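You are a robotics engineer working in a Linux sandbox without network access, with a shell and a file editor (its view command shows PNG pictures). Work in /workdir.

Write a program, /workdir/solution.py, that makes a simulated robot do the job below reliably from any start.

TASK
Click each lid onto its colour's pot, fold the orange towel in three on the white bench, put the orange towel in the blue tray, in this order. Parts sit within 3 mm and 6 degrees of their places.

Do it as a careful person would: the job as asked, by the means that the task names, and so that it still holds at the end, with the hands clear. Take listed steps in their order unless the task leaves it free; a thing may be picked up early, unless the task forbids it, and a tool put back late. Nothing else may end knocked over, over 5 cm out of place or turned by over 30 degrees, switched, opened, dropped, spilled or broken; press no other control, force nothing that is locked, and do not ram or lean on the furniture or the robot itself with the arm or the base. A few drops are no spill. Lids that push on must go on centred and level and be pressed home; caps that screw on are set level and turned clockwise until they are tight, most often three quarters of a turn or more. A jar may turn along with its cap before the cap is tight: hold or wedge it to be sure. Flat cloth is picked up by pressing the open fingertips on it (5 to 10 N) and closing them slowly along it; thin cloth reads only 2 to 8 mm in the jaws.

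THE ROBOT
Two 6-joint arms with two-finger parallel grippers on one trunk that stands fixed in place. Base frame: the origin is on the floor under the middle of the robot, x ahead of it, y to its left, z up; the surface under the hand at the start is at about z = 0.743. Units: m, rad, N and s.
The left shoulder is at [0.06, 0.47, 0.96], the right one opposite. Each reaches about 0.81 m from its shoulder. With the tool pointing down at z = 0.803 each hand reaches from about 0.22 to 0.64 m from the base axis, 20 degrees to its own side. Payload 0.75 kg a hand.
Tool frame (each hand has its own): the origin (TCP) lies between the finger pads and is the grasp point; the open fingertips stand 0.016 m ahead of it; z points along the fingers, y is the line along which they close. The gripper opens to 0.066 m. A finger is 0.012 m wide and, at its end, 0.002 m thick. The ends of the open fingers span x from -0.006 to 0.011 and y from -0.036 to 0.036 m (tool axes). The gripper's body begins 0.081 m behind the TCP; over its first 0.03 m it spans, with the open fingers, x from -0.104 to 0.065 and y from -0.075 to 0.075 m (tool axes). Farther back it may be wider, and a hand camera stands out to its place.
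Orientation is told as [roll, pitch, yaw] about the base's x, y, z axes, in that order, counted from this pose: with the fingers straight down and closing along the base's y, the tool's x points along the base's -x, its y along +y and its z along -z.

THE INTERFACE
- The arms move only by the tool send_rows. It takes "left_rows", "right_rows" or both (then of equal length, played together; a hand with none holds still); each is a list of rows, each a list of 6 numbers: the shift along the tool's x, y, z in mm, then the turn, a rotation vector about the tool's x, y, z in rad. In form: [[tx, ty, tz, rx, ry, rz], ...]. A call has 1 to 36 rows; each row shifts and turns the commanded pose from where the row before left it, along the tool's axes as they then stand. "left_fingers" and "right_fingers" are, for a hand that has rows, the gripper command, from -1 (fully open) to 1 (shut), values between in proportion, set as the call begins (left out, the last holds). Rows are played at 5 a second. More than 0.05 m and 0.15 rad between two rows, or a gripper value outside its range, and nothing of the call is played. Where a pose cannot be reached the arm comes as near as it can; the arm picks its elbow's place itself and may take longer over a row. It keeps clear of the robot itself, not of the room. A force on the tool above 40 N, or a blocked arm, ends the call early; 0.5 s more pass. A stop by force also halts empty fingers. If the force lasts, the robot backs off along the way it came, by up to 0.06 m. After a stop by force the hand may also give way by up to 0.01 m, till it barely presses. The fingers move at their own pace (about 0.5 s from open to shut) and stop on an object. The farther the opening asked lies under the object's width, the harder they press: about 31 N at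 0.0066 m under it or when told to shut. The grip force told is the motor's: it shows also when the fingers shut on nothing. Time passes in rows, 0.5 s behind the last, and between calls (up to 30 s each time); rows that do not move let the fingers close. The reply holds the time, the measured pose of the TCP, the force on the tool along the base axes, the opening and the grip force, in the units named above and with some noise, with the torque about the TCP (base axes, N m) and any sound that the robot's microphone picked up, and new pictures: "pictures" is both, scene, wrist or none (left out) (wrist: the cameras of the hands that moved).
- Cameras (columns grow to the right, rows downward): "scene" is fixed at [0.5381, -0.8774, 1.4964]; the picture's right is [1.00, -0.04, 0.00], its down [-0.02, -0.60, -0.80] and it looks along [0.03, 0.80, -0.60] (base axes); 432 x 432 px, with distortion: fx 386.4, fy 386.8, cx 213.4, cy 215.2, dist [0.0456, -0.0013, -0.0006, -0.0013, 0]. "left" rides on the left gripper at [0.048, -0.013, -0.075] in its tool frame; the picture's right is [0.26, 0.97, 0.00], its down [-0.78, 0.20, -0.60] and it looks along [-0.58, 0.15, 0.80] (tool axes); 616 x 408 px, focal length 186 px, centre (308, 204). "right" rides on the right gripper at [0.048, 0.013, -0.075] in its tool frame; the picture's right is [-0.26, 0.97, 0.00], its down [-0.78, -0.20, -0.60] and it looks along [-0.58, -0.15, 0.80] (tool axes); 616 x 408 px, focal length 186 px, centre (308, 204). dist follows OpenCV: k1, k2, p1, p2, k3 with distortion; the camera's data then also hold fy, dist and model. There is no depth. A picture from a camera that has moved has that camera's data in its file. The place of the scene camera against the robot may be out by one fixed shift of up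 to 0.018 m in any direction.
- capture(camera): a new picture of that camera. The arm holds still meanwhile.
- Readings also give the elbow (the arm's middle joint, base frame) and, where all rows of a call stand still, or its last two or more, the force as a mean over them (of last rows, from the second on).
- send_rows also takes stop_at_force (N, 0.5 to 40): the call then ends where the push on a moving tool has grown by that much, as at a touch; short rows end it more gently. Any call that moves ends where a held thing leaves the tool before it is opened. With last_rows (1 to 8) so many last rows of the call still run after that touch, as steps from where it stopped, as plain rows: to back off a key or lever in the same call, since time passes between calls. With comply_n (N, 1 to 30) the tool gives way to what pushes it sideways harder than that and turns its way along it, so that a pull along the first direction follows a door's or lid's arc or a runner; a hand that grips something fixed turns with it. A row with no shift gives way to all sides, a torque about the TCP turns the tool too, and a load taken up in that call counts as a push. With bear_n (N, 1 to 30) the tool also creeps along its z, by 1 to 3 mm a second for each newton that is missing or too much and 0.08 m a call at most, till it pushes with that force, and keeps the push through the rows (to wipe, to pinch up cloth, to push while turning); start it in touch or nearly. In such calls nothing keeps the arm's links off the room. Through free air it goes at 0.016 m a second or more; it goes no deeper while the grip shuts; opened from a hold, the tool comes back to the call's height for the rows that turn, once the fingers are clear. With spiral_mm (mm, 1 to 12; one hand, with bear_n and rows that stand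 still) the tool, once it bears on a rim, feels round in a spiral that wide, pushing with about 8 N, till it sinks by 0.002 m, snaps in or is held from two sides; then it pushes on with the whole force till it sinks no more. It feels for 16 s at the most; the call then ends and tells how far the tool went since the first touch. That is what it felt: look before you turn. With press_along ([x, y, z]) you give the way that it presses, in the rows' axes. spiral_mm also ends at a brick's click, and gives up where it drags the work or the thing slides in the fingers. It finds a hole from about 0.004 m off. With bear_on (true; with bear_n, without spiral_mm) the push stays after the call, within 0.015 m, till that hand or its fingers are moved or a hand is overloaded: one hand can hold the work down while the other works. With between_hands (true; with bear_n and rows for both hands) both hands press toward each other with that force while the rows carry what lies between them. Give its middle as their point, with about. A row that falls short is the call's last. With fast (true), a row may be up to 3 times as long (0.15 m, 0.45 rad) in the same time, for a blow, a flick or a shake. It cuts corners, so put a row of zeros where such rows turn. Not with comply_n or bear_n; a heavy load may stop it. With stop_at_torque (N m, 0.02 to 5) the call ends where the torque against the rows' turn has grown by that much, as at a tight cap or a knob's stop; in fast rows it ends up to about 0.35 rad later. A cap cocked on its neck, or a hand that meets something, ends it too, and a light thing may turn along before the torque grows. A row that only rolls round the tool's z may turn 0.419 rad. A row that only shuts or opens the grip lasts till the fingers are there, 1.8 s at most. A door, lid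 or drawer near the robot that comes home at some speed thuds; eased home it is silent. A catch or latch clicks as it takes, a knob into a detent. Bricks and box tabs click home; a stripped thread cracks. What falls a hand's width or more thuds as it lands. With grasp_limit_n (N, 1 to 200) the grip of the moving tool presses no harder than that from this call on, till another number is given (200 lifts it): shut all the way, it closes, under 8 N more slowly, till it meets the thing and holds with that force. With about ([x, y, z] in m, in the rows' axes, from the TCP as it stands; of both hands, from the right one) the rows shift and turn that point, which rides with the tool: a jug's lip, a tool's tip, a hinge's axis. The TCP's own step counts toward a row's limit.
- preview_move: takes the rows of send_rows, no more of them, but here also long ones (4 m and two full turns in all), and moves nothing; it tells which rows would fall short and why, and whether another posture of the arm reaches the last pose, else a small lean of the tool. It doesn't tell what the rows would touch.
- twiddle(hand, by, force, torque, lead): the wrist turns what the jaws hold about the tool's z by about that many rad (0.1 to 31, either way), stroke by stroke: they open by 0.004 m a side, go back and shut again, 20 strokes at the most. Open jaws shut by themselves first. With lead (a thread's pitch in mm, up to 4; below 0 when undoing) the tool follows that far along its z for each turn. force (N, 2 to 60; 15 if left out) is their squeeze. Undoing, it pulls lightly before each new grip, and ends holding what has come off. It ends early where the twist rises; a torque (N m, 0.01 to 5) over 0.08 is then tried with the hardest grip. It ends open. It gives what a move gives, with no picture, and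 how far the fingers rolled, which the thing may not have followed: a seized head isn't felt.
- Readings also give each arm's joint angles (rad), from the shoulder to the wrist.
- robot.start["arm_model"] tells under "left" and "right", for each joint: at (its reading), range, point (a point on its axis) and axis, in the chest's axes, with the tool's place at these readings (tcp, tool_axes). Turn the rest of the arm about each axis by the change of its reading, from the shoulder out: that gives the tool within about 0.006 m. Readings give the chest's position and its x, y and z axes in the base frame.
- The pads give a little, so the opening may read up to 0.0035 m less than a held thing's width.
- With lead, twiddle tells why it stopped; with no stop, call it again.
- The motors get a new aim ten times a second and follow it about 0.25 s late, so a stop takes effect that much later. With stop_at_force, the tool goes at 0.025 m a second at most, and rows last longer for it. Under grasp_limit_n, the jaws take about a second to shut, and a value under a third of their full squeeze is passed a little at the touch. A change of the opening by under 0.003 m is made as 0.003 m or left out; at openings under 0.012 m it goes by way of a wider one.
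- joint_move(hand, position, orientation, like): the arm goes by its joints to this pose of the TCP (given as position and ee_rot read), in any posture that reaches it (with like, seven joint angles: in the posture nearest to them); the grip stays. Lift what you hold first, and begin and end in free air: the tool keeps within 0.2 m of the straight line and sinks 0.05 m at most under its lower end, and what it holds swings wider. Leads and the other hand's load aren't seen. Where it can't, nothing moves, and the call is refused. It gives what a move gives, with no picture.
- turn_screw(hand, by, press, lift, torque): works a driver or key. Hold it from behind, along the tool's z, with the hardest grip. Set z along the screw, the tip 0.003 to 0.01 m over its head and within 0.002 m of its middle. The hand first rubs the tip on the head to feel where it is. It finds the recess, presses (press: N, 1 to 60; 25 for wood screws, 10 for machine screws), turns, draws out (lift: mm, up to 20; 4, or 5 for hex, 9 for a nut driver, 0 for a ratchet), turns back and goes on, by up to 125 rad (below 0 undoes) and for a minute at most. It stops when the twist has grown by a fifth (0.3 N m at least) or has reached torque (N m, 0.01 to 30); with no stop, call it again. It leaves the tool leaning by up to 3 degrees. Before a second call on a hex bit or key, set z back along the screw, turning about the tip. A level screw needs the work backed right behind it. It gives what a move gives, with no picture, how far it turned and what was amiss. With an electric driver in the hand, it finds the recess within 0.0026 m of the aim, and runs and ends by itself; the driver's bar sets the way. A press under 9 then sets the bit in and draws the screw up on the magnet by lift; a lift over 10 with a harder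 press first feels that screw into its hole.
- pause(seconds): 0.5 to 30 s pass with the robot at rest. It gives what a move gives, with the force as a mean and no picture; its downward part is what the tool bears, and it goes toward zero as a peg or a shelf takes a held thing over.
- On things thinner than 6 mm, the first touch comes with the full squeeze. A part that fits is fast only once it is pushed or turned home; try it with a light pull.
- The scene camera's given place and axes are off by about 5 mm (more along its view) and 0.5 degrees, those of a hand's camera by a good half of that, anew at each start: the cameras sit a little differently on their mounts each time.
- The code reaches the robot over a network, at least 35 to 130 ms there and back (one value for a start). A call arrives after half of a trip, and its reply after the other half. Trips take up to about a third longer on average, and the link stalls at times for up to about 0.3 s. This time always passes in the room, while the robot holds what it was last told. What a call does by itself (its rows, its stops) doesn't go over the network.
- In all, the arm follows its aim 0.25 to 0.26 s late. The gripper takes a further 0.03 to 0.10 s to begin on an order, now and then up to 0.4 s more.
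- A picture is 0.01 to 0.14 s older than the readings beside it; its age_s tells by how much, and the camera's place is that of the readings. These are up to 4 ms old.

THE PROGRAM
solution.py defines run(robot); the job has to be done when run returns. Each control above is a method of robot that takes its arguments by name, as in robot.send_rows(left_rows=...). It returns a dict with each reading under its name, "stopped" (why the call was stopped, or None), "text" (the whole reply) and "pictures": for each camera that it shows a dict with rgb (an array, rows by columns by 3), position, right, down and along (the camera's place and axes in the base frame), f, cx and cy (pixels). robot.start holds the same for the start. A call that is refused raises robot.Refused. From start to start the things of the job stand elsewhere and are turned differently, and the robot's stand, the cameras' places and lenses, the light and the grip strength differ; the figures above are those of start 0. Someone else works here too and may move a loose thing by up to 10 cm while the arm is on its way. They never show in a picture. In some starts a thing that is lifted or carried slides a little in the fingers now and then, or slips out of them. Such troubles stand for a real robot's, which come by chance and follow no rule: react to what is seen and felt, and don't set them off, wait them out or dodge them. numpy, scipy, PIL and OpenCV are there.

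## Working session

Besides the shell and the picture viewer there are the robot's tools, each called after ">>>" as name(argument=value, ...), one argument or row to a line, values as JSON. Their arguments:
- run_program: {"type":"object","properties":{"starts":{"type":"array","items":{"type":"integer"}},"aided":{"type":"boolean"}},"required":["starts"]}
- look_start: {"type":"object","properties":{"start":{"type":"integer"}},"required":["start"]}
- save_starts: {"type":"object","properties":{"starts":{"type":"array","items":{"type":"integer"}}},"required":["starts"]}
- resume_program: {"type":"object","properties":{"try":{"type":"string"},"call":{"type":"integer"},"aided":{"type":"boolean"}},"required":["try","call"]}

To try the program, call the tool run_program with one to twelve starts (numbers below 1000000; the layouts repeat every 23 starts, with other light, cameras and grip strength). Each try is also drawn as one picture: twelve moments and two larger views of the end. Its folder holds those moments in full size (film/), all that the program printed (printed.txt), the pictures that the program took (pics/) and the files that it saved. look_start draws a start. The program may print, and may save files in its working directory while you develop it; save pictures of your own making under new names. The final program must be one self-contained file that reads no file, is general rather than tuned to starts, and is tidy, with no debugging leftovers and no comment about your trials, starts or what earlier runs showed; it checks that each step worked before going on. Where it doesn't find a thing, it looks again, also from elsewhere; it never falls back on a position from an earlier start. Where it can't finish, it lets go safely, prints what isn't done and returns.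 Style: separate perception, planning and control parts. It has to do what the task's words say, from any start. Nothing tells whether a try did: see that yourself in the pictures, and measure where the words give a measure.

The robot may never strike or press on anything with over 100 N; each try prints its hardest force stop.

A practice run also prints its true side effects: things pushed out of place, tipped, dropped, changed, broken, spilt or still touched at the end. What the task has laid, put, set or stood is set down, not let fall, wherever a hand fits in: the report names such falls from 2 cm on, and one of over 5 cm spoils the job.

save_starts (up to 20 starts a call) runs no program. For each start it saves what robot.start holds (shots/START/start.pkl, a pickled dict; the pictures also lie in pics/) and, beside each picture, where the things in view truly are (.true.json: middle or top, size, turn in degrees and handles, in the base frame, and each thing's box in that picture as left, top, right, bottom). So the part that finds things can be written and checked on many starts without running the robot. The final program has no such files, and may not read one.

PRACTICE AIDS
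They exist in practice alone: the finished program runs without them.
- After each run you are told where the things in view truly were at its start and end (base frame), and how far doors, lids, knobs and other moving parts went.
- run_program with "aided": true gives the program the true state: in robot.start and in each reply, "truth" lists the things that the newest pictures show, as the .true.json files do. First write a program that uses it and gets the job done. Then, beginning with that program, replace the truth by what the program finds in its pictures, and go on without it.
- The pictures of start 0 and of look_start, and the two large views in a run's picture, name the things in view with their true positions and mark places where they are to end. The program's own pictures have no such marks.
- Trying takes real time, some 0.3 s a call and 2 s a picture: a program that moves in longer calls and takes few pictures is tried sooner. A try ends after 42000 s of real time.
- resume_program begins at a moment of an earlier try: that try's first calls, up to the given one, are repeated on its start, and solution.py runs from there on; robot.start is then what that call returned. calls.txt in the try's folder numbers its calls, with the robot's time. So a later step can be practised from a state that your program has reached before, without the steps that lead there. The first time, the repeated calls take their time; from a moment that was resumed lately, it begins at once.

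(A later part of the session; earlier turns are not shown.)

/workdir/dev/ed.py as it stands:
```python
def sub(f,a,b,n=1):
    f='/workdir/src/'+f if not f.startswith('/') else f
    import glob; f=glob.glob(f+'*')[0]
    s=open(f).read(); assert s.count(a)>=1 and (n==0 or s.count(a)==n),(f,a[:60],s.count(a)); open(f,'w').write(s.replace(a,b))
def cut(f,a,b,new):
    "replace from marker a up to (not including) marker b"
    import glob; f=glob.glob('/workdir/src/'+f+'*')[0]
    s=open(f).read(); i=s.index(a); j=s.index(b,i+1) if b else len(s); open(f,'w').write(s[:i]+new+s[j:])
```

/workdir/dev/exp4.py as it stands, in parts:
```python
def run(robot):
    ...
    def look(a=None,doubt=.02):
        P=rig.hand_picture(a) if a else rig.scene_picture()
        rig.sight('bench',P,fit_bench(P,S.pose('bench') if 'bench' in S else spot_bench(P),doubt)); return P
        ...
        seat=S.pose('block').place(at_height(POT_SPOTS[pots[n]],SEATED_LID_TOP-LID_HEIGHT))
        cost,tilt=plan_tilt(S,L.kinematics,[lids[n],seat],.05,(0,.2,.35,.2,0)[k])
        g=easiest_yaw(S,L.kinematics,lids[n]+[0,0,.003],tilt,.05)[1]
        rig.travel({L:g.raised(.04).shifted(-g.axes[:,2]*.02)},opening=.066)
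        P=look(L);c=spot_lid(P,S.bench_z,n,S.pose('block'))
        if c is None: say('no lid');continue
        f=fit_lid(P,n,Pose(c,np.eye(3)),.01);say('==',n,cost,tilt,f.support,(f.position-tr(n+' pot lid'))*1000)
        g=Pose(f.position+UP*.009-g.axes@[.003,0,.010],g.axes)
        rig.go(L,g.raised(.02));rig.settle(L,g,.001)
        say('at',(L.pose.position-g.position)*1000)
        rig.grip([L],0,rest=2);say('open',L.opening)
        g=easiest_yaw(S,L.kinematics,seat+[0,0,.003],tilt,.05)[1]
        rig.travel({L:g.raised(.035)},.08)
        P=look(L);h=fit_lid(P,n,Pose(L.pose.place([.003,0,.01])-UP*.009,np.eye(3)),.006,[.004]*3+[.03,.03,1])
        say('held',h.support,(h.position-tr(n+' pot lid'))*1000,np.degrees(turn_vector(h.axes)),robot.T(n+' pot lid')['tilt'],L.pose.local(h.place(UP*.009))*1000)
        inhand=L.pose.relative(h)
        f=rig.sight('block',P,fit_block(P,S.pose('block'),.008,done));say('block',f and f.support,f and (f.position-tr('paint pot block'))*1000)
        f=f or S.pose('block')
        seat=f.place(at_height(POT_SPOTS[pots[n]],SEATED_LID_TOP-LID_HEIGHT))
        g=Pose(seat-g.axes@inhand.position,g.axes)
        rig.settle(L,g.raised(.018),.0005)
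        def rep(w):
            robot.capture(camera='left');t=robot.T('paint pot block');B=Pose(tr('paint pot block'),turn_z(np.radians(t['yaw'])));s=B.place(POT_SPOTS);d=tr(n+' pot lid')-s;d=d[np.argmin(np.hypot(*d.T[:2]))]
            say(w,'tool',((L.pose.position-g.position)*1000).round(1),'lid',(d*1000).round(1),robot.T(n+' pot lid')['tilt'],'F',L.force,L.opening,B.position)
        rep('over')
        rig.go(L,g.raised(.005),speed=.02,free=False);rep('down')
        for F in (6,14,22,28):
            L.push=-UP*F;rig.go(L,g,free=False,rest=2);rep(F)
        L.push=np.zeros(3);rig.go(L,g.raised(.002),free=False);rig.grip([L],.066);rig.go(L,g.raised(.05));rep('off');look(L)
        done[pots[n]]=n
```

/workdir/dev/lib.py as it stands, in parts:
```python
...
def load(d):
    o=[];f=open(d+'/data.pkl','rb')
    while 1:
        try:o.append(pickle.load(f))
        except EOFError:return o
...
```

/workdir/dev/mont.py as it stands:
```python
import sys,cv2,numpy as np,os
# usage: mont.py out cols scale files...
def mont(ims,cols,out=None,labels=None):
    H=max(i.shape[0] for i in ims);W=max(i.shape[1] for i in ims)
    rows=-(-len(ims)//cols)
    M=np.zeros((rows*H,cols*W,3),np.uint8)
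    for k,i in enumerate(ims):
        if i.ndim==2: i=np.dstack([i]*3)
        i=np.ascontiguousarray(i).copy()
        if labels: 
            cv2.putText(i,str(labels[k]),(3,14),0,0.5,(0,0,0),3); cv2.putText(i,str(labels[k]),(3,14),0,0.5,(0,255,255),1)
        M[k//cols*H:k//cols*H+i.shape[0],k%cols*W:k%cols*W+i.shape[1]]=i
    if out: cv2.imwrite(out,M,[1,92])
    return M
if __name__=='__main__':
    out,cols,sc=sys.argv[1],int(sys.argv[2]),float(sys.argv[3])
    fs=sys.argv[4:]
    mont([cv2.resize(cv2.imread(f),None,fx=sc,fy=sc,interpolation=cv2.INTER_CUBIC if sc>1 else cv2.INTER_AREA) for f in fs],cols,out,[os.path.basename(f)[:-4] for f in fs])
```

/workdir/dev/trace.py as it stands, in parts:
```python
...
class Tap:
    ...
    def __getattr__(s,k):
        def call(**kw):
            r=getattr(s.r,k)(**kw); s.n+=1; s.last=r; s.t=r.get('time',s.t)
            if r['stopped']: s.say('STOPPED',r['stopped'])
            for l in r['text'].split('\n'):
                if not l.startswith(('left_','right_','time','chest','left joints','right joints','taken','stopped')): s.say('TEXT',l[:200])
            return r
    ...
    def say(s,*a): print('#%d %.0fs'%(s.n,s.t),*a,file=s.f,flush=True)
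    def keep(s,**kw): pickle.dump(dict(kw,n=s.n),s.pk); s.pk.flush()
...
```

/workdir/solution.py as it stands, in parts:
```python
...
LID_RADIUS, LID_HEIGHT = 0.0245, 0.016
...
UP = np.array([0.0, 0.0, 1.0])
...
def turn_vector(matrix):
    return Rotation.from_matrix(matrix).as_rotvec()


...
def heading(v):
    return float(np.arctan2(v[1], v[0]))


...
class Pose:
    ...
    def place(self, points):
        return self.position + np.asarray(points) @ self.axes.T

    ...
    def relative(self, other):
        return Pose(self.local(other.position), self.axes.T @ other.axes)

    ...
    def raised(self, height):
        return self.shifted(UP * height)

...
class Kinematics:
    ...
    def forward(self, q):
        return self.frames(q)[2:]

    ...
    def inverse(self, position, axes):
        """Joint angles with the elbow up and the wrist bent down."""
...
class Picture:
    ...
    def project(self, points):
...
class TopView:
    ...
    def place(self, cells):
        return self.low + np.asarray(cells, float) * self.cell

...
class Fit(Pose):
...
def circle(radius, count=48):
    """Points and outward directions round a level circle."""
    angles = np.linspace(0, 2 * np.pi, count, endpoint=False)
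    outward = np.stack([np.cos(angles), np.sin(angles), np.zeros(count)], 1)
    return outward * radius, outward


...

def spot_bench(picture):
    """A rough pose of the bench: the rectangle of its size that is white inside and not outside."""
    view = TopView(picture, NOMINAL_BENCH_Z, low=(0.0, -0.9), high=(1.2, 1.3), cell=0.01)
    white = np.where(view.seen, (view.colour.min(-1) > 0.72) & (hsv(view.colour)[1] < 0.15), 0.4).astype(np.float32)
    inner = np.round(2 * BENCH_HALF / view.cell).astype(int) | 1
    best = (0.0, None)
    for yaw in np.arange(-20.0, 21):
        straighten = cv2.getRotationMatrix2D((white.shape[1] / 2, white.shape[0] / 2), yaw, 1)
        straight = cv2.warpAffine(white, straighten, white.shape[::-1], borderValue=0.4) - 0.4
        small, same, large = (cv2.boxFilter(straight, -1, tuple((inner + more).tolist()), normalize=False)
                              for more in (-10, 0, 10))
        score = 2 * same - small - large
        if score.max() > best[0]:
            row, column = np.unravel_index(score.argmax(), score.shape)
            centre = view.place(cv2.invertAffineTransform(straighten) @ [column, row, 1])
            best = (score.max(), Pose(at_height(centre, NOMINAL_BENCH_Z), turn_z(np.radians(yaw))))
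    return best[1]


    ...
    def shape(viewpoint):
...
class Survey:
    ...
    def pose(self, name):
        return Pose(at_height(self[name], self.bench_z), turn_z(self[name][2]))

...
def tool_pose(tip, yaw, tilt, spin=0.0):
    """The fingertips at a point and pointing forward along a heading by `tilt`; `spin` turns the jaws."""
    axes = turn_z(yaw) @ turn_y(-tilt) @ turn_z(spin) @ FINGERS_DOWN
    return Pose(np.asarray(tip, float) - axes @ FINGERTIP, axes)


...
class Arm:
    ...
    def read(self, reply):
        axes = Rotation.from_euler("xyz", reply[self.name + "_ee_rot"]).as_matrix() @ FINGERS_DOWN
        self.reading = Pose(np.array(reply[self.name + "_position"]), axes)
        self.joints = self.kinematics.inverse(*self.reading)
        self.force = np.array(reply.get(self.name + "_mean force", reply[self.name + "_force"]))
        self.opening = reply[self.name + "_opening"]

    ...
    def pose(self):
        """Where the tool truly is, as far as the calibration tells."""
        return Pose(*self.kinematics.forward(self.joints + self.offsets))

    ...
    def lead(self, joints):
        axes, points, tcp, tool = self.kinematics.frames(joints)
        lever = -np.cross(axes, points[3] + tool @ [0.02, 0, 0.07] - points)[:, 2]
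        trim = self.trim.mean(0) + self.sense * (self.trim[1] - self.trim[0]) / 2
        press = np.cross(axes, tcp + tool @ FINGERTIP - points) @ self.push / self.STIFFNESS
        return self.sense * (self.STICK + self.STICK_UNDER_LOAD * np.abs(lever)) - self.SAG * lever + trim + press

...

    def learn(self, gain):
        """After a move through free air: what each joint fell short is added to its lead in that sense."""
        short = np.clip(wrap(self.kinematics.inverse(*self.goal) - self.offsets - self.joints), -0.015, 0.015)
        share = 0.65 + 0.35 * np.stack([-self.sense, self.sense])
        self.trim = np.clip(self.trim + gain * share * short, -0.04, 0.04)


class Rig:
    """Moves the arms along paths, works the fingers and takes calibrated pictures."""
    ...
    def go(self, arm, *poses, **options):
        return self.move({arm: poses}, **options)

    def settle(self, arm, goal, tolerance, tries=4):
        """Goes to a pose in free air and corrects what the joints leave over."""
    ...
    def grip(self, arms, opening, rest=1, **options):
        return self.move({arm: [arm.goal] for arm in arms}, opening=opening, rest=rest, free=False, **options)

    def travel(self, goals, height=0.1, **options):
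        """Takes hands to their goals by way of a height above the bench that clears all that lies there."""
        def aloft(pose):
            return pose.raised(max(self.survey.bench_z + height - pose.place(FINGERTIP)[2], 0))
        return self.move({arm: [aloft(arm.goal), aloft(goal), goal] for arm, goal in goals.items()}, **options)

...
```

>>> run_program(
  starts=[0,2],
  aided=true,
)

```text
start 0: the program crashed; ended at 60 s after 63 calls; force stops 3, the hardest at 53 N; side effects: pot lid yellow is still touched; picture: runs/008_start0/film.png
truly, at the start (base frame, m): paint pot block middle [0.593, 0.523, 0.77], turned -75.0 degrees; purple pot lid middle [0.416, 0.462, 0.751], turned -50.0 degrees; green pot lid middle [0.327, 0.465, 0.751], turned -26.0 degrees; yellow pot lid middle [0.294, 0.317, 0.751], turned -70.0 degrees; red pot lid middle [0.44, 0.262, 0.751], turned -49.0 degrees; blue pot lid middle [0.326, 0.645, 0.751], turned -100.0 degrees; orange towel middle [0.41, 0.078, 0.764], its own corners [[0.346, 0.13, 0.744], [0.428, 0.164, 0.769], [0.502, 0.103, 0.744], [0.349, -0.019, 0.744]], 22% lying open; white bench top [0.574, 0.157, 0.743], turned -89.0 degrees; blue tray top [0.46, -0.215, 0.747], turned -89.0 degrees; blue tray middle [0.46, -0.215, 0.76], turned -89.0 degrees
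truly, at the end (base frame, m): paint pot block middle [0.59, 0.523, 0.77], turned -74.0 degrees; purple pot lid middle [0.416, 0.462, 0.751], turned -50.0 degrees; green pot lid middle [0.327, 0.465, 0.751], turned -26.0 degrees; yellow pot lid middle [0.521, 0.561, 0.797], turned -27.0 degrees; red pot lid middle [0.531, 0.319, 0.751], turned 58.0 degrees; blue pot lid middle [0.326, 0.645, 0.751], turned -100.0 degrees; orange towel middle [0.41, 0.078, 0.764], its own corners [[0.346, 0.13, 0.744], [0.428, 0.164, 0.769], [0.502, 0.103, 0.744], [0.349, -0.019, 0.744]], 22% lying open; white bench top [0.574, 0.157, 0.743], turned -89.0 degrees; blue tray top [0.46, -0.215, 0.747], turned -89.0 degrees; blue tray middle [0.46, -0.215, 0.76], turned -89.0 degrees
Traceback (most recent call last):
  File "solution.py", line 998, in run
    L.push=np.zeros(3);rig.go(L,g.raised(.002),free=False);rig.grip([L],.066);rig.go(L,g.raised(.05));rep('off');look(L)
                       ~~~~~~^^^^^^^^^^^^^^^^^^^^^^^^^^^^^
  File "solution.py", line 853, in go
    return self.move({arm: poses}, **options)
           ~~~~~~~~~^^^^^^^^^^^^^^^^^^^^^^^^^
  File "solution.py", line 839, in move
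    reply = self.robot.send_rows(**rows, **options)
  File "solution.py", line 929, in call
    r=getattr(s.r,k)(**kw); s.n+=1; s.last=r; s.t=r.get('time',s.t)
Refused: row 1 steps farther than a row can; nothing moved

start 2: the program crashed; ended at 61 s after 62 calls; force stops 3, the hardest at 49 N; side effects: pot lid yellow is still touched; picture: runs/008_start2/film.png
truly, at the start (base frame, m): paint pot block middle [0.54, 0.273, 0.77], turned -91.0 degrees; purple pot lid middle [0.508, 0.126, 0.751], turned -103.0 degrees; green pot lid middle [0.362, 0.265, 0.751], turned 30.0 degrees; yellow pot lid middle [0.417, 0.475, 0.751], turned 159.0 degrees; red pot lid middle [0.33, 0.155, 0.751], turned 84.0 degrees; blue pot lid middle [0.35, 0.382, 0.751], turned 164.0 degrees; orange towel middle [0.487, -0.022, 0.76], its own corners [[0.399, 0.019, 0.744], [0.537, 0.068, 0.744], [0.558, 0.0, 0.744], [0.423, -0.143, 0.745]], 27% lying open; white bench top [0.572, 0.022, 0.743], turned -94.0 degrees; blue tray top [0.426, -0.339, 0.747], turned -94.0 degrees; blue tray middle [0.426, -0.339, 0.761], turned -94.0 degrees
truly, at the end (base frame, m): paint pot block middle [0.539, 0.273, 0.77], turned -90.0 degrees; purple pot lid middle [0.508, 0.126, 0.751], turned -103.0 degrees; green pot lid middle [0.362, 0.265, 0.751], turned 30.0 degrees; yellow pot lid middle [0.485, 0.329, 0.792], turned 138.0 degrees; red pot lid middle [0.436, 0.157, 0.768], turned -103.0 degrees; blue pot lid middle [0.35, 0.382, 0.751], turned 164.0 degrees; orange towel middle [0.487, -0.022, 0.76], its own corners [[0.399, 0.019, 0.744], [0.537, 0.068, 0.744], [0.558, 0.0, 0.744], [0.423, -0.143, 0.745]], 27% lying open; white bench top [0.572, 0.022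, 0.743], turned -94.0 degrees; blue tray top [0.426, -0.339, 0.747], turned -94.0 degrees; blue tray middle [0.426, -0.339, 0.761], turned -94.0 degrees
Traceback (most recent call last):
  File "solution.py", line 998, in run
    L.push=np.zeros(3);rig.go(L,g.raised(.002),free=False);rig.grip([L],.066);rig.go(L,g.raised(.05));rep('off');look(L)
                       ~~~~~~^^^^^^^^^^^^^^^^^^^^^^^^^^^^^
  File "solution.py", line 853, in go
    return self.move({arm: poses}, **options)
           ~~~~~~~~~^^^^^^^^^^^^^^^^^^^^^^^^^
  File "solution.py", line 839, in move
    reply = self.robot.send_rows(**rows, **options)
  File "solution.py", line 929, in call
    r=getattr(s.r,k)(**kw); s.n+=1; s.last=r; s.t=r.get('time',s.t)
Refused: row 1 steps farther than a row can; nothing moved
```

```bash
cd /workdir && cut -c1-220 runs/008_start0/log.txt; grep -A30 '== yellow' runs/008_start2/log.txt | cut -c1-200; ls runs/008_start0/pics | grep png | tr '\n' ' '
```

```text
#3 0s [ 0.6755 -0.0268 -0.0333 -1.8685 -0.3324  0.0262] 0.7422298479417898 {'red': None, 'yellow': array([0.294 , 0.3172, 0.7422]), 'green': array([0.3286, 0.466 , 0.7422]), 'blue': array([0.3283, 0.6456, 0.7422]), 'purp
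#6 4s [ 0.792  -0.4907  0.103  -1.8794  0.0925  0.3271] 0.7413031528038432 [48 24 40 25 20 28] [-0.0092 -0.9485 -2.7921]
#6 4s {'red': np.int64(3), 'yellow': np.int64(2), 'green': np.int64(4), 'blue': np.int64(0), 'purple': np.int64(1)}
#9 9s == red 0.0 0.0 [59] [ 1.4814  1.2113 -2.4255]
#14 14s at [1.6598 1.1222 1.8938]
#15 16s open 0.0472
#17 19s held [29] [0.7203 0.081  1.2496] [-0.1903 -0.1757  1.9214] 1 [ 3.5858  0.4332 10.5095]
#17 19s block None None
#22 23s over tool [ 1.  -3.6 19.2] lid [ 0.2 -4.4 58. ] 0 F [ 7.7 -0.6 -3. ] 0.0472 [0.593 0.523 0.743]
#24 24s down tool [ 2.3 -3.4 14.5] lid [ 1.2 -4.4 54. ] 0 F [-8.1  1.1 19. ] 0.0472 [0.593 0.523 0.743]
#26 26s 6 tool [ 3.  -3.  14.1] lid [ 1.2 -4.4 54. ] 0 F [-5.86 -0.97 31.65] 0.0472 [0.593 0.523 0.743]
#27 27s STOPPED stopped in row 3 (left hand): the force on the tool passed its limit at 48 N (the readings are from after the stop); the commanded pose is now the measured one
#27 27s TEXT stops so far: 1, the hardest at 48 N
#28 27s 14 tool [ 3.6 -3.1 14.6] lid [ 3.2 -4.4 53. ] 1 F [-6.43 -1.09 37.15] 0.0472 [0.593 0.523 0.743]
#29 28s STOPPED stopped in row 4 (left hand): the force on the tool passed its limit at 46 N (the readings are from after the stop); the commanded pose is now the measured one
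#29 28s TEXT stops so far: 2, the hardest at 48 N
#30 28s 22 tool [ 4.  -3.  14.7] lid [ 3.2 -4.4 54. ] 0 F [ 0.5 -0.2  3.1] 0.0472 [0.593 0.523 0.743]
#31 30s STOPPED stopped in row 4 (left hand): the force on the tool passed its limit at 53 N (the readings are from after the stop); the commanded pose is now the measured one
#31 30s TEXT stops so far: 3, the hardest at 53 N
#32 30s 28 tool [ 4.6 -3.2 14.7] lid [ 4.2 -4.4 53. ] 1 F [1.5 0.7 3.3] 0.0472 [0.593 0.523 0.743]
#33 31s TEXT stops so far: 3, the hardest at 53 N
#34 33s TEXT stops so far: 3, the hardest at 53 N
#35 34s TEXT stops so far: 3, the hardest at 53 N
#36 34s off tool [ 1.6 -0.  57.9] lid [ -21.8 -134.4    0. ] 180 F [-0.7  0.1 -3.9] 0.066 [0.593 0.523 0.743]
#38 38s TEXT stops so far: 3, the hardest at 53 N
#39 38s == yellow 0.06037365984045365 0.13962634015954636 [60] [-1.4012  0.6852 -1.7966]
#40 39s TEXT stops so far: 3, the hardest at 53 N
#41 40s TEXT stops so far: 3, the hardest at 53 N
#42 42s TEXT stops so far: 3, the hardest at 53 N
#43 42s TEXT stops so far: 3, the hardest at 53 N
#44 43s TEXT stops so far: 3, the hardest at 53 N
#44 43s at [2.0412 0.8577 0.8756]
#45 44s TEXT stops so far: 3, the hardest at 53 N
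#45 44s open 0.0479
#46 48s TEXT stops so far: 3, the hardest at 53 N
#47 48s held [31] [ 1.6295 -3.5288  0.1303] [-0.1609 -0.0266  2.1006] 1 [ 2.9201  0.0568 10.5654]
#47 48s block None None
#48 49s TEXT stops so far: 3, the hardest at 53 N
#49 50s TEXT stops so far: 3, the hardest at 53 N
#50 51s TEXT stops so far: 3, the hardest at 53 N
#51 52s TEXT stops so far: 3, the hardest at 53 N
#52 52s over tool [ 0.5  0.5 17.9] lid [-0.4 -0.2 57. ] 1 F [-1.3 -0.9 -3. ] 0.0479 [0.593 0.523 0.743]
#53 54s TEXT stops so far: 3, the hardest at 53 N
#54 54s down tool [ 3.4  0.5 13.6] lid [ 1.6 -0.2 54. ] 0 F [-1.8  0.  14.8] 0.0479 [0.593 0.523 0.743]
#55 55s TEXT stops so far: 3, the hardest at 53 N
#56 55s 6 tool [ 4.7  1.6 10. ] lid [ 2.6  0.8 51. ] 4 F [ 1.18  0.59 19.6 ] 0.0482 [0.593 0.523 0.743]
#57 57s TEXT stops so far: 3, the hardest at 53 N
#58 57s 14 tool [-0.8 -0.7 -5.2] lid [ 0.6 -1.2 39. ] 17 F [ 9.2   0.82 10.33] 0.0462 [0.591 0.523 0.743]
#59 58s TEXT stops so far: 3, the hardest at 53 N
#60 58s 22 tool [-1.8 -1.  -8.6] lid [ 1.3  0.1 39. ] 16 F [14.39  2.04 12.5 ] 0.0452 [0.591 0.523 0.743]
#61 60s TEXT stops so far: 3, the hardest at 53 N
#62 60s 28 tool [ -3.1  -1.7 -10.9] lid [ 1.3 -0.9 39. ] 14 F [13.12  2.2  15.81] 0.0449 [0.59  0.523 0.743]
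#38 38s == yellow 0.009439510239319548 0.20943951023931956 [64] [ 0.7482  2.1155 -1.6201]
#39 40s TEXT stops so far: 3, the hardest at 49 N
#40 41s TEXT stops so far: 3, the hardest at 49 N
#41 42s TEXT stops so far: 3, the hardest at 49 N
#42 43s TEXT stops so far: 3, the hardest at 49 N
#43 44s TEXT stops so far: 3, the hardest at 49 N
#43 44s at [ 1.4448 -1.4319  0.9322]
#44 46s TEXT stops so far: 3, the hardest at 49 N
#44 46s open 0.047
#45 48s TEXT stops so far: 3, the hardest at 49 N
#46 48s held [39] [0.0389 2.5903 4.3462] [ 0.4106 -1.7306 10.035 ] 4 [ 4.06   -0.2224  8.6854]
#46 48s block None None
#47 50s TEXT stops so far: 3, the hardest at 49 N
#48 51s TEXT stops so far: 3, the hardest at 49 N
#49 52s TEXT stops so far: 3, the hardest at 49 N
#50 53s TEXT stops so far: 3, the hardest at 49 N
#51 53s over tool [ 1.2  1.1 18.5] lid [-0.2 -2.8 53. ] 4 F [1.7 2.6 6. ] 0.0468 [0.54  0.273 0.743]
#52 55s TEXT stops so far: 3, the hardest at 49 N
#53 55s down tool [ 1.  -3.4 14.9] lid [ 0.8 -2.8 53. ] 2 F [-12.1   6.7  25.2] 0.047 [0.54  0.273 0.743]
#54 56s TEXT stops so far: 3, the hardest at 49 N
#55 56s 6 tool [ 0.6 -2.4 -1.2] lid [ 0.8 -2.8 40. ] 4 F [ 4.7   1.42 10.39] 0.047 [0.54  0.273 0.743]
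#56 58s TEXT heard: snap
#56 58s TEXT stops so far: 3, the hardest at 49 N
#57 58s 14 tool [ 0.3 -2.4 -4.1] lid [ 2.8 -0.8 41. ] 0 F [ 9.32 -0.39 13.07] 0.0468 [0.539 0.273 0.743]
#58 59s TEXT stops so far: 3, the hardest at 49 N
#59 59s 22 tool [ 0.3 -2.2 -4.2] lid [ 2.8 -0.8 41. ] 0 F [10.93 -1.27 17.56] 0.0468 [0.539 0.273 0.743]
#60 61s TEXT stops so far: 3, the hardest at 49 N
#61 61s 28 tool [-1.2 -1.7 -6.3] lid [ 2.8 -0.8 41. ] 0 F [14.14 -1.97 19.22] 0.0468 [0.539 0.273 0.743]
000_left.png 000_right.png 000_scene.png 001_scene.png 002_right.png 003_left.png 005_right.png 006_left.png 007_scene.png 009_left.png 019_left.png 024_left.png 027_left.png 029_left.png 031_left.png 033_left.png 036_left.png 040_left.png 041_left.png 044_left.png 054_left.png 059_left.png 062_left.png 064_left.png 066_left.png 068_left.png 071_left.png 
```

```bash
cd /workdir && python dev/mont.py view/a.jpg 3 1 runs/008_start0/pics/{019,054,062,071}_left.png $(ls runs/008_start2/pics/*left.png | tail -7 | sed -n '1p;7p'); grep -B14 '^#27' runs/008_start2/log.txt | cut -c1-170
```

```text
#3 0s [ 1.1099  0.0008  0.0069 -3.4646 -0.2538 -0.5014] 0.7415274432659021 {'red': array([0.3316, 0.1588, 0.7415]), 'yellow': array([0.4175, 0.4806, 0.7415]), 'green': ar
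#6 4s [ 1.2433 -0.2823  0.0137 -3.3744  0.0611 -0.4129] 0.7416904907194002 [48 23 35 38 17 24] [-0.6517  1.7065 -2.9792]
#6 4s {'red': np.int64(3), 'yellow': np.int64(2), 'green': np.int64(4), 'blue': np.int64(0), 'purple': np.int64(1)}
#8 8s == red 0.0 0.0 [48] [ 1.0778  1.9565 -1.7279]
#13 14s at [ 0.9263 -0.6632  2.058 ]
#14 16s open 0.0468
#16 18s held [32] [0.5124 1.7915 1.0568] [0.1894 0.1375 0.1412] 1 [ 3.3887  0.4673 10.4634]
#16 18s block None None
#21 23s over tool [-0.1 -0.5 18.6] lid [-1.2 -0.2 59. ] 0 F [ 0.5 -0.7  0.2] 0.0468 [0.54  0.273 0.743]
#23 24s down tool [ 0.9 -0.2 14.3] lid [-0.2 -0.2 54. ] 0 F [-2.5  1.1 20.9] 0.0468 [0.54  0.273 0.743]
#25 26s 6 tool [ 1.4 -0.8 13.7] lid [-0.2 -1.2 54. ] 0 F [-8.33  3.52 29.54] 0.0468 [0.54  0.273 0.743]
#26 27s STOPPED stopped in row 3 (left hand): the force on the tool passed its limit at 44 N (the readings are from after the stop); the commanded pose is now the measure
#26 27s TEXT stops so far: 1, the hardest at 44 N
#27 27s 14 tool [ 1.1 -0.9 14.2] lid [-0.2 -1.2 54. ] 0 F [-5.87  1.75 40.02] 0.0468 [0.54  0.273 0.743]
```

View /workdir/view/a.jpg

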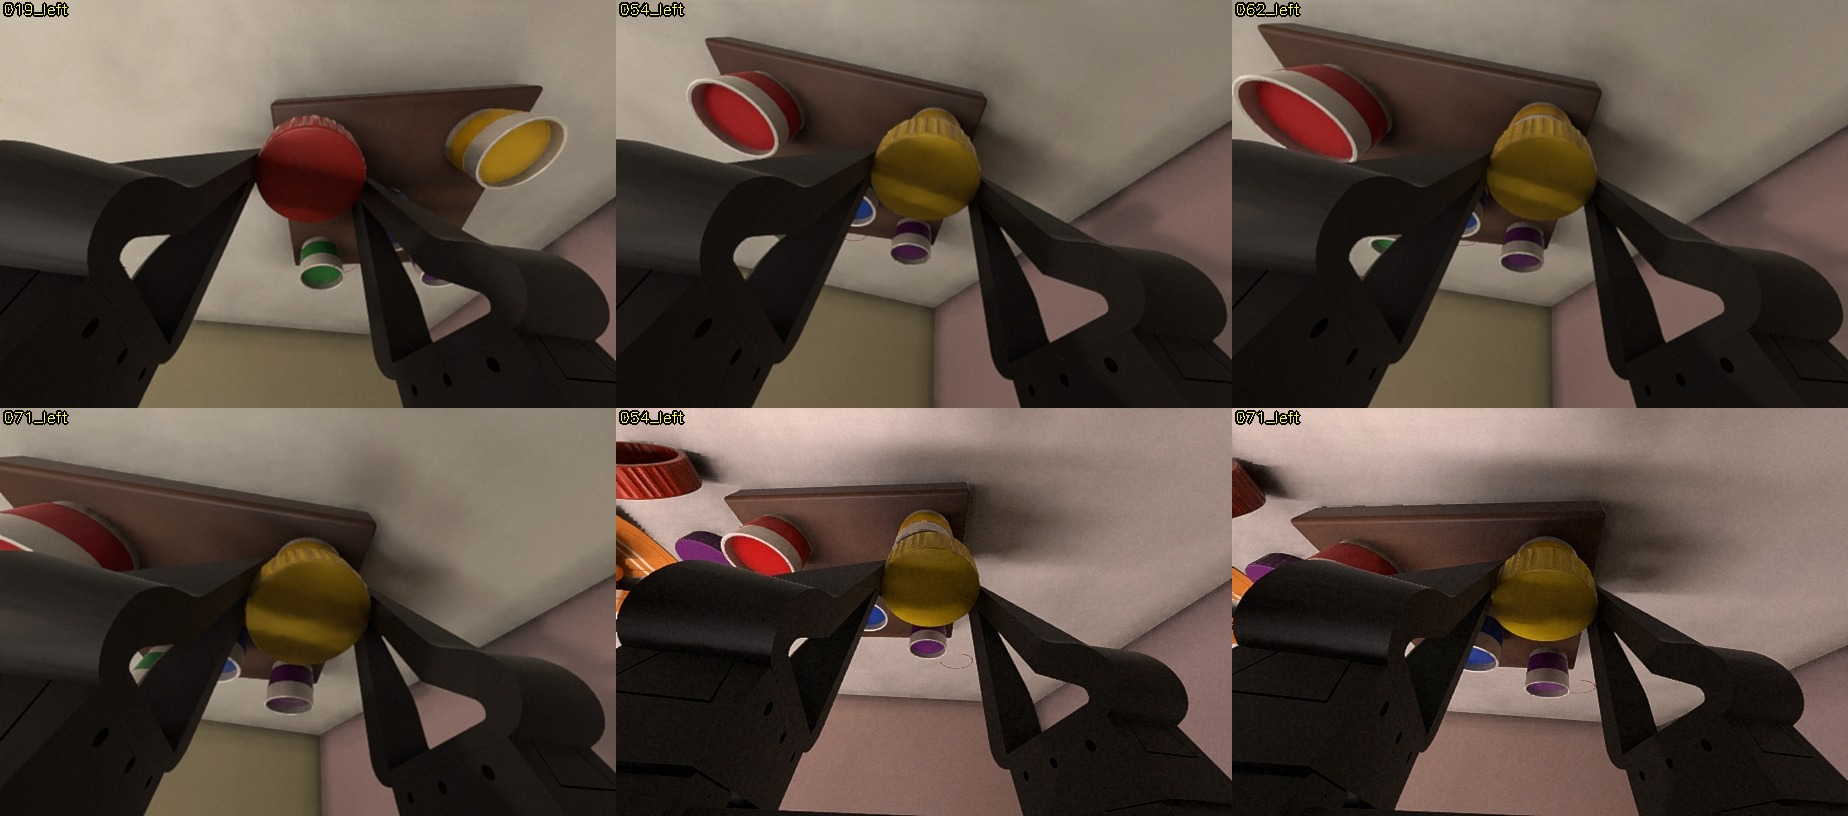

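```bash
cd /workdir/dev && python - <<'EOF'
from ed import *
sub('/workdir/dev/trace.py',"'taken','stopped')","'taken','stopped','stops so far')")
sub('40','def spot_bench','''def lid_mask(picture, lid):
    mask = np.zeros(picture.rgb.shape[:2], np.uint8)
    points = np.concatenate([circle(LID_RADIUS + 0.002)[0] + UP * z for z in (0, LID_HEIGHT)])
    cv2.fillConvexPoly(mask, cv2.convexHull(picture.project(lid.place(points)).round().astype(np.int32)), 1)
    return mask.astype(np.float32)


def spot_bench''')
sub('60','    def learn(self','''    def resync(self):
        """In free air, after the robot has shifted the command by itself: the command is what holds the arm here."""
        self.goal = self.pose
        self.command = Pose(*self.kinematics.forward(self.joints + self.lead(self.joints)))

    def learn(self''')
s=open('exp4.py').read()
s=s.replace("        inhand=L.pose.relative(h)\n","        inhand=L.pose.relative(h);P.hidden=np.maximum(P.hidden,lid_mask(P,h))\n")
i=s.index("        rig.go(L,g.raised(.005)");j=s.index("        done[pots")
s=s[:i]+'''        rig.go(L,L.goal,free=False,bear_n=26,spiral_mm=4);snap='heard: snap' in rig.heard;rep('spiral')
        if not snap:
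            rig.go(L,L.goal,free=False,bear_n=30,rest=5);snap='heard: snap' in rig.heard;rep('bear')
        if snap: rig.grip([L],.066)
        rig.go(L,L.goal.raised(.05),free=False);say('resync',(L.goal.position-L.pose.position)*1000);L.resync();rep('off');look(L)
        if not snap:
            rig.travel({L:g0});rig.grip([L],.066);continue
'''+s[j:]
s=s.replace("rig.go(L,g.raised(.02));rig.settle","g0=g;rig.go(L,g.raised(.02));rig.settle")
s=s.replace("        rig.settle(L,g.raised(.018),.0005)\n","""        for i in range(5):
            rig.settle(L,g.raised(.018),.0005,1);e=(L.pose.position-g.raised(.018).position)*1000;say('  settle',e.round(1),((L.kinematics.inverse(*L.goal)-L.offsets-L.joints)*1000).round(1),L.sense.round(1))
            if np.hypot(*e[:2])<.5:break
""")
open('exp4.py','w').write(s)
EOF
cd ..; cat src/*.py dev/trace.py dev/exp4.py > solution.py
```

```text
(no output)
```

>>> run_program(
  starts=[0,2],
  aided=true,
)

```text
start 0: the program crashed; ended at 98 s after 59 calls; force stops 1, the hardest at 55 N; side effects: none; picture: runs/009_start0/film.png
truly, at the start (base frame, m): paint pot block middle [0.593, 0.523, 0.77], turned -75.0 degrees; purple pot lid middle [0.416, 0.462, 0.751], turned -50.0 degrees; green pot lid middle [0.327, 0.465, 0.751], turned -26.0 degrees; yellow pot lid middle [0.294, 0.317, 0.751], turned -70.0 degrees; red pot lid middle [0.44, 0.262, 0.751], turned -49.0 degrees; blue pot lid middle [0.326, 0.645, 0.751], turned -100.0 degrees; orange towel middle [0.41, 0.078, 0.764], its own corners [[0.346, 0.13, 0.744], [0.428, 0.164, 0.769], [0.502, 0.103, 0.744], [0.349, -0.019, 0.744]], 22% lying open; white bench top [0.574, 0.157, 0.743], turned -89.0 degrees; blue tray top [0.46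, -0.215, 0.747], turned -89.0 degrees; blue tray middle [0.46, -0.215, 0.76], turned -89.0 degrees
truly, at the end (base frame, m): paint pot block middle [0.587, 0.521, 0.77], turned -76.0 degrees; purple pot lid middle [0.416, 0.462, 0.751], turned -50.0 degrees; green pot lid middle [0.327, 0.467, 0.751], turned -25.0 degrees; yellow pot lid middle [0.521, 0.562, 0.792], turned -24.0 degrees; red pot lid middle [0.424, 0.271, 0.751], turned -65.0 degrees; blue pot lid middle [0.326, 0.645, 0.751], turned -100.0 degrees; orange towel middle [0.41, 0.078, 0.764], its own corners [[0.346, 0.13, 0.744], [0.428, 0.164, 0.769], [0.502, 0.103, 0.744], [0.349, -0.019, 0.744]], 22% lying open; white bench top [0.574, 0.157, 0.743], turned -89.0 degrees; blue tray top [0.46, -0.215, 0.747], turned -89.0 degrees; blue tray middle [0.46, -0.215, 0.76], turned -89.0 degrees
Traceback (most recent call last):
  File "solution.py", line 996, in run
    say('held',h.support,(h.position-tr(n+' pot lid'))*1000,np.degrees(turn_vector(h.axes)),robot.T(n+' pot lid')['tilt'],L.pose.local(h.place(UP*.009))*1000)
               ^^^^^^^^^
AttributeError: 'NoneType' object has no attribute 'support'

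start 2: the program ran to its end; ended at 219 s after 125 calls; force stops 0; side effects: none; picture: runs/009_start2/film.png
truly, at the start (base frame, m): paint pot block middle [0.54, 0.273, 0.77], turned -91.0 degrees; purple pot lid middle [0.508, 0.126, 0.751], turned -103.0 degrees; green pot lid middle [0.362, 0.265, 0.751], turned 30.0 degrees; yellow pot lid middle [0.417, 0.475, 0.751], turned 159.0 degrees; red pot lid middle [0.33, 0.155, 0.751], turned 84.0 degrees; blue pot lid middle [0.35, 0.382, 0.751], turned 164.0 degrees; orange towel middle [0.487, -0.022, 0.76], its own corners [[0.399, 0.019, 0.744], [0.537, 0.068, 0.744], [0.558, 0.0, 0.744], [0.423, -0.143, 0.745]], 27% lying open; white bench top [0.572, 0.022, 0.743], turned -94.0 degrees; blue tray top [0.426, -0.339, 0.747], turned -94.0 degrees; blue tray middle [0.426, -0.339, 0.761], turned -94.0 degrees
truly, at the end (base frame, m): paint pot block middle [0.507, 0.274, 0.77], turned -91.0 degrees; purple pot lid middle [0.545, 0.089, 0.752], turned -138.0 degrees; green pot lid middle [0.561, 0.218, 0.792], turned 38.0 degrees; yellow pot lid middle [0.455, 0.491, 0.751], turned 75.0 degrees; red pot lid middle [0.324, 0.164, 0.751], turned 74.0 degrees; blue pot lid middle [0.34, 0.388, 0.751], turned -171.0 degrees; orange towel middle [0.487, -0.022, 0.76], its own corners [[0.399, 0.019, 0.744], [0.538, 0.068, 0.744], [0.558, 0.0, 0.744], [0.423, -0.143, 0.745]], 27% lying open; white bench top [0.572, 0.022, 0.743], turned -94.0 degrees; blue tray top [0.426, -0.339, 0.747], turned -94.0 degrees; blue tray middle [0.426, -0.339, 0.761], turned -94.0 degrees
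```

```bash
cd /workdir && tail -n +4 runs/009_start0/log.txt | cut -c1-200; grep -v 'settle\| at \|open' runs/009_start2/log.txt | tail -n +4| cut -c1-200
```

```text
#9 9s == red 0.0 0.0 [63] [ 1.0699  1.5455 -1.3534]
#14 14s at [1.7999 1.9738 0.9933]
#15 16s open 0.0472
#17 19s held [33] [0.6099 0.7457 1.2878] [ 0.042  -0.045   6.0616] 1 [3.6321 0.4231 9.9691]
#17 19s block [ 0  0 39  0 14 29] [ 1.1901 -0.0591 -0.9642]
#18 20s   settle [-0.8 -3.5 -3.7] [ -3.9  -0.1 -14.   -8.8  20.4  11.6] [-1.  1.  1.  1. -1. -1.]
#19 21s   settle [ 0.6 -1.4 -1. ] [-2.6 -5.2  6.1 -0.5 -3.3  3.2] [-1.   0.9 -1.  -1.   1.   1. ]
#20 22s   settle [ 0.9  1.4 -0.7] [ 3.  -5.4  7.5 -0.5 -4.6  2.8] [-1. -1.  1. -1. -1.  1.]
#21 23s   settle [ 1.2 -6.3  0.9] [-14.4  -0.7   4.8   5.1  -0.4  -8. ] [ 1. -1.  1. -1. -1.  1.]
#22 24s   settle [1.3 0.5 1.6] [-0.8  1.4  3.4  5.1 -0.2 -3.4] [-1. -1.  1.  1. -1. -1.]
#23 24s over tool [ 1.3  0.5 19.6] lid [ 2.2  0.6 60. ] 0 F [ 8.  -0.7 -2.6] 0.0472 [0.593 0.523 0.743]
#24 42s TEXT the left tool went since the first touch: [-0.0002, -0.0009, -0.0003]
#25 42s spiral tool [ 4.9 -1.  12.3] lid [ 6.2 -0.4 53. ] 1 F [0.59 0.18 9.57] 0.0472 [0.593 0.523 0.743]
#27 45s bear tool [  9.7  -0.2 -11.4] lid [11.2  0.6 31. ] 37 F [-6.31  0.55 15.53] 0.0436 [0.592 0.523 0.743]
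#28 46s resync [-0.9956  0.1269 52.3184]
#29 46s off tool [ 1.  -0.1 15.7] lid [ 9.6  0.1 57. ] 39 F [-0.5  0.5 -4.4] 0.0436 [0.588 0.522 0.743]
#34 54s == yellow 0.06037365984045365 0.13962634015954636 [59] [-0.6608  1.0225 -1.4434]
#36 56s at [-0.5171  0.1841  0.9813]
#37 58s open 0.0479
#39 62s held [34] [-0.1747 -1.2506  1.3644] [ 0.1566 -0.4598 -0.9422] 0 [2.6807 0.0076 9.5966]
#39 62s block [ 4 15 10 29  0 27] [ 1.348  -2.0274 -0.525 ]
#40 63s   settle [ 0.5 -2.  -0.2] [-1.6  0.4 -1.7 -8.9  3.7  5.2] [ 1.  1.  1. -1. -1.  1.]
#41 64s   settle [-0.  -0.9 -1. ] [-2.1 -2.6  0.7  0.7 -0.6 -8.9] [-0.9  1.  -1.  -1.   1.   1. ]
#42 65s   settle [0.2 0.1 1.1] [ 0.6  2.6 -0.7 -1.7  0.3  6.3] [-1.  -1.  -0.1 -0.2  0.3 -1. ]
#43 65s over tool [ 0.2  0.1 19.1] lid [ 1.1 -1.6 60. ] 0 F [ 2.6 -0.5 -3.6] 0.0479 [0.588 0.522 0.743]
#44 81s STOPPED stopped in row 1 (left hand): it sank and bears again, or is held from two sides; the commanded pose is now the measured one
#44 81s TEXT the left tool went since the first touch: [-0.0024, -0.0014, -0.0339]
#44 81s TEXT heard: snap
#45 81s spiral tool [  4.   -0.4 -21.2] lid [ 2.9 -0.4 41. ] 0 F [-1.32  0.25 10.46] 0.0436 [0.587 0.521 0.743]
#47 85s resync [-2.0319 -4.9778 -6.574 ]
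#48 85s off tool [ 6.   4.5 35.4] lid [ 2.9 -0.4 41. ] 0 F [-1.  -0.4 -3.6] 0.0657 [0.587 0.521 0.743]
#51 88s == green 0.16368924976204172 0.3490658503988659 [64] [ 0.6335  1.2744 -1.3557]
#56 93s at [ 0.2291 -0.9007  1.4971]
#57 94s STOPPED stopped in row 2 (left hand): the force on the tool passed its limit at 55 N (the readings are from after the stop); the commanded pose is now the measured one
#57 94s open 0.0472
#8 9s == red 0.0 0.0 [52] [ 1.1951  2.0593 -1.6701]
#16 19s held [33] [0.8587 1.4925 0.3496] [0.3036 0.3034 2.2675] 1 [ 2.9814  0.5418 10.7191]
#16 19s block [ 9  0 38  0 13 20] [ 1.4399  2.335  -0.1913]
#21 23s over tool [ 0.1  0.2 19.9] lid [ 0.8  0.8 62. ] 0 F [ 8.  -4.3 -3. ] 0.0473 [0.54  0.273 0.743]
#22 42s TEXT the left tool went since the first touch: [-0.0017, 0.0003, -0.0004]
#23 42s spiral tool [ 2.7 -2.  11.8] lid [ 3.8 -1.2 54. ] 1 F [ 1.15 -0.19  9.55] 0.047 [0.54  0.273 0.743]
#25 45s bear tool [ 5.6 -4.9 -6.9] lid [ 4.8 -3.2 34. ] 31 F [-5.5   6.03 18.6 ] 0.0459 [0.54  0.273 0.743]
#26 46s resync [ 7.1283  7.6615 52.984 ]
#27 46s off tool [-7.1 -7.7 15. ] lid [ 0.7 -7.2 55. ] 32 F [ 0.   0.2 -4. ] 0.0456 [0.533 0.273 0.743]
#32 55s == yellow 0.009439510239319548 0.20943951023931956 [64] [ 1.3213  2.1734 -1.712 ]
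#40 65s held [31] [2.2469 3.5887 0.3544] [-0.7732  0.0681 -4.6637] 1 [ 3.4754  0.7209 10.0967]
#40 65s block [13 15  7 30  0 19] [ 5.3549 -1.934  -1.8184]
#46 70s over tool [-0.7 -0.9 17.7] lid [ 1.8 -3.7 56. ] 0 F [-6.1  2.3  0. ] 0.047 [0.533 0.273 0.743]
#47 88s TEXT the left tool went since the first touch: [0.0031, -0.0031, -0.0013]
#48 88s spiral tool [ 3.  -4.7 14.7] lid [ 6.8 -6.7 52. ] 5 F [-0.76  0.82 10.5 ] 0.0468 [0.532 0.273 0.743]
#50 90s bear tool [11.2 -6.  -5.6] lid [18.8 -9.7 15. ] 69 F [-4.53  3.85 15.13] 0.0468 [0.532 0.273 0.743]
#51 92s resync [-1.3152 10.2582 34.1606]
#52 92s off tool [  1.3 -10.3  33.8] lid [ 15.8 -14.8  54. ] 68 F [-0.4  0.7 -4.7] 0.0468 [0.526 0.274 0.743]
#57 100s == green 0.14056048976068042 0.20943951023931956 [60] [ 3.0159  1.1413 -0.7469]
#62 108s held [37] [1.0283 1.2665 0.3521] [-0.2029  0.2699  2.1581] 0 [ 2.5202  0.5532 10.3068]
#62 108s block [ 4 27  0  0 23 13] [-0.3749  2.27   -1.2822]
#68 113s over tool [-1.5  0.  18.1] lid [-2.8  1.8 58. ] 1 F [-0.4  0.7 -0.1] 0.0479 [0.526 0.274 0.743]
#69 130s STOPPED stopped in row 1 (left hand): it sank and bears again, or is held from two sides; the commanded pose is now the measured one
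#69 130s TEXT the left tool went since the first touch: [-0.004, -0.0004, -0.034]
#69 130s TEXT heard: snap
#70 130s spiral tool [ -2.2  -1.9 -20.1] lid [-0.8  2.7 41. ] 0 F [-2.94  2.26 11.19] 0.0437 [0.52  0.274 0.743]
#72 133s resync [ -5.8809  -0.4958 -10.3842]
#73 133s off tool [ 3.7 -1.4 40.3] lid [-1.8  2.7 41. ] 0 F [ 0.2  0.  -5. ] 0.0655 [0.521 0.274 0.743]
#76 136s == blue 0.06037365984045365 0.13962634015954636 [62] [ 3.0542  2.0298 -1.4158]
#84 147s held [33] [0.713  1.6802 1.3286] [0.0373 0.3233 0.9025] 0 [1.2006 0.2081 9.4544]
#84 147s block [22  3 20 22 10 14] [ 2.0232  1.3717 -1.2306]
#90 153s over tool [ 0.6 -0.4 18.9] lid [ 1. -1. 58.] 0 F [-0.9  0.4 -2.5] 0.0468 [0.521 0.274 0.743]
#91 171s TEXT the left tool went since the first touch: [-0.0018, -0.0001, -0.0006]
#92 171s spiral tool [ 3.9 -4.6 15. ] lid [ 5. -5. 54.] 0 F [-0.27  0.46  9.76] 0.0468 [0.521 0.274 0.743]
#94 173s bear tool [ 5.  -5.6 -2.8] lid [ 8. -6. 31.] 37 F [ 0.03  3.59 19.63] 0.0468 [0.52  0.274 0.743]
#95 175s resync [12.7603  9.8287 43.4572]
#96 175s off tool [-12.8  -9.8  24.5] lid [  3. -11.  58.] 38 F [ 0.6 -1.  -5. ] 0.0468 [0.507 0.274 0.743]
#102 183s == purple 0.0 0.0 [47] [ 3.1231  0.999  -2.3175]
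#110 194s held [25] [ 2.6546  1.656  -0.6798] [0.1357 0.2881 4.2596] 1 [ 4.0192  0.7348 10.6363]
#110 194s block [10 23  0  0 15  9] [0.2007 1.5679 0.8637]
#116 199s over tool [ 2.1 -0.3 19.9] lid [-0.8 -0.8 64. ] 0 F [12.3 -3.5 -2.3] 0.0473 [0.507 0.274 0.743]
#117 210s STOPPED stopped in row 1 (left hand): it sank and bears again, or is held from two sides; the commanded pose is now the measured one
#117 210s TEXT the left tool went since the first touch: [0.0077, -0.0013, -0.0335]
#118 210s spiral tool [ 13.2  -4.2 -24.2] lid [18.2 -6.8 19. ] 73 F [ 1.33  0.32 13.43] 0.0434 [0.507 0.274 0.743]
#120 212s bear tool [ 29.4 -10.  -24. ] lid [ 33.2 -12.8  20. ] 69 F [-7.05  1.72  4.73] 0.0434 [0.507 0.274 0.743]
#121 214s resync [-10.813    3.7943  24.0467]
#122 214s off tool [24.  -8.   1.7] lid [ 28.2 -10.8  45. ] 71 F [ 2.1 -0.7 -4.4] 0.0434 [0.507 0.274 0.743]
```

```bash
cd /workdir
cat > dev/exp5.py <<'EOF'
def run(robot):
    robot=Tap(robot); rig=Rig(robot); L,R=rig.arms; rng=np.random.default_rng(0);K=L.kinematics
    for k,(p,t) in enumerate((((.36,.35,.88),0),((.56,.35,.88),0),((.72,.3,.88),.6))):
        rig.go(L,tool_pose(p,heading(p-K.shoulder),t),free=False);q0=K.inverse(*L.command);qc=q0.copy();v=np.ones(6)
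        for i in range(36):
            if i%6!=5:
                v=np.where(rng.random(6)<.3,-v,v);qc=qc+v*rng.uniform(0,1,6)*[.007,.018,.012,.008,.008,.008]
            c=Pose(*K.forward(qc));st=L.command.relative(c);L.command=c
            r=robot.send_rows(left_rows=[[float(x) for x in np.r_[1000*st.position,turn_vector(st.axes)]]]);L.read(r)
            robot.keep(kind='j',k=k,qc=qc,q=L.joints,qr=r['left_joint angles'],F=L.force,M=r['left_torque'])
EOF
cat src/*.py dev/trace.py dev/exp5.py > solution.py
cat > dev/plot.py <<'EOF'
import cv2,numpy as np
def plot(series,w=300,h=200):
    im=np.full((h,w,3),255,np.uint8);lo=min(np.min(s) for s in series);hi=max(np.max(s) for s in series)
    for s,c in zip(series,[(0,0,255),(255,0,0),(0,150,0),(0,0,0)]):
        p=np.c_[np.linspace(5,w-5,len(s)),h-5-(np.array(s)-lo)/(hi-lo+1e-12)*(h-25)].astype(np.int32);cv2.polylines(im,[p],False,c,1,cv2.LINE_AA)
        for q in p: cv2.circle(im,tuple(q.tolist()),2,c,-1)
    cv2.putText(im,'%.1f..%.1f'%(lo,hi),(100,12),0,.45,(0,0,0));return im
EOF
```

```text
(no output)
```

>>> run_program(
  starts=[0],
  aided=true,
)

```text
start 0: the program crashed; ended at 62 s after 75 calls; force stops 0; side effects: none; picture: runs/010_start0/film.png
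truly, at the start (base frame, m): paint pot block middle [0.593, 0.523, 0.77], turned -75.0 degrees; purple pot lid middle [0.416, 0.462, 0.751], turned -50.0 degrees; green pot lid middle [0.327, 0.465, 0.751], turned -26.0 degrees; yellow pot lid middle [0.294, 0.317, 0.751], turned -70.0 degrees; red pot lid middle [0.44, 0.262, 0.751], turned -49.0 degrees; blue pot lid middle [0.326, 0.645, 0.751], turned -100.0 degrees; orange towel middle [0.41, 0.078, 0.764], its own corners [[0.346, 0.13, 0.744], [0.428, 0.164, 0.769], [0.502, 0.103, 0.744], [0.349, -0.019, 0.744]], 22% lying open; white bench top [0.574, 0.157, 0.743], turned -89.0 degrees; blue tray top [0.46, -0.215, 0.747], turned -89.0 degrees; blue tray middle [0.46, -0.215, 0.76], turned -89.0 degrees
truly, at the end (base frame, m): paint pot block middle [0.593, 0.523, 0.77], turned -75.0 degrees; purple pot lid middle [0.416, 0.462, 0.751], turned -50.0 degrees; green pot lid middle [0.327, 0.465, 0.751], turned -26.0 degrees; yellow pot lid middle [0.294, 0.317, 0.751], turned -70.0 degrees; red pot lid middle [0.44, 0.262, 0.751], turned -49.0 degrees; blue pot lid middle [0.326, 0.645, 0.751], turned -100.0 degrees; orange towel middle [0.41, 0.078, 0.764], its own corners [[0.346, 0.13, 0.744], [0.428, 0.164, 0.769], [0.502, 0.103, 0.744], [0.349, -0.019, 0.744]], 22% lying open; white bench top [0.574, 0.157, 0.743], turned -89.0 degrees; blue tray top [0.46, -0.215, 0.747], turned -89.0 degrees; blue tray middle [0.46, -0.215, 0.76], turned -89.0 degrees
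Traceback (most recent call last):
  File "solution.py", line 964, in run
    rig.go(L,tool_pose(p,heading(p-K.shoulder),t),free=False);q0=K.inverse(*L.command);qc=q0.copy();v=np.ones(6)
    ~~~~~~^^^^^^^^^^^^^^^^^^^^^^^^^^^^^^^^^^^^^^^^^^^^^^^^^^^
  File "solution.py", line 865, in go
    return self.move({arm: poses}, **options)
           ~~~~~~~~~^^^^^^^^^^^^^^^^^^^^^^^^^
  File "solution.py", line 851, in move
    reply = self.robot.send_rows(**rows, **options)
  File "solution.py", line 941, in call
    r=getattr(s.r,k)(**kw); s.n+=1; s.last=r; s.t=r.get('time',s.t)
Refused: row 1 steps farther than a row can; nothing moved
```

```bash
cd /workdir/dev && python - <<'EOF'
from lib import *
from plot import plot
D=load('/workdir/runs/010_start0');ims=[]
for k in range(3):
    qc=np.array([e['qc'] for e in D if e['k']==k]);q=np.array([e['q'] for e in D if e['k']==k])
    for j in range(6): ims.append(plot([(qc[:,j]-qc[0,j])*1000,(q[:,j]-qc[0,j])*1000],300,260))
mont(ims,6,'/workdir/view/a.jpg')
EOF
```

```text
Traceback (most recent call last):
  File "<stdin>", line 6, in <module>
IndexError: too many indices for array: array is 1-dimensional, but 2 were indexed
```

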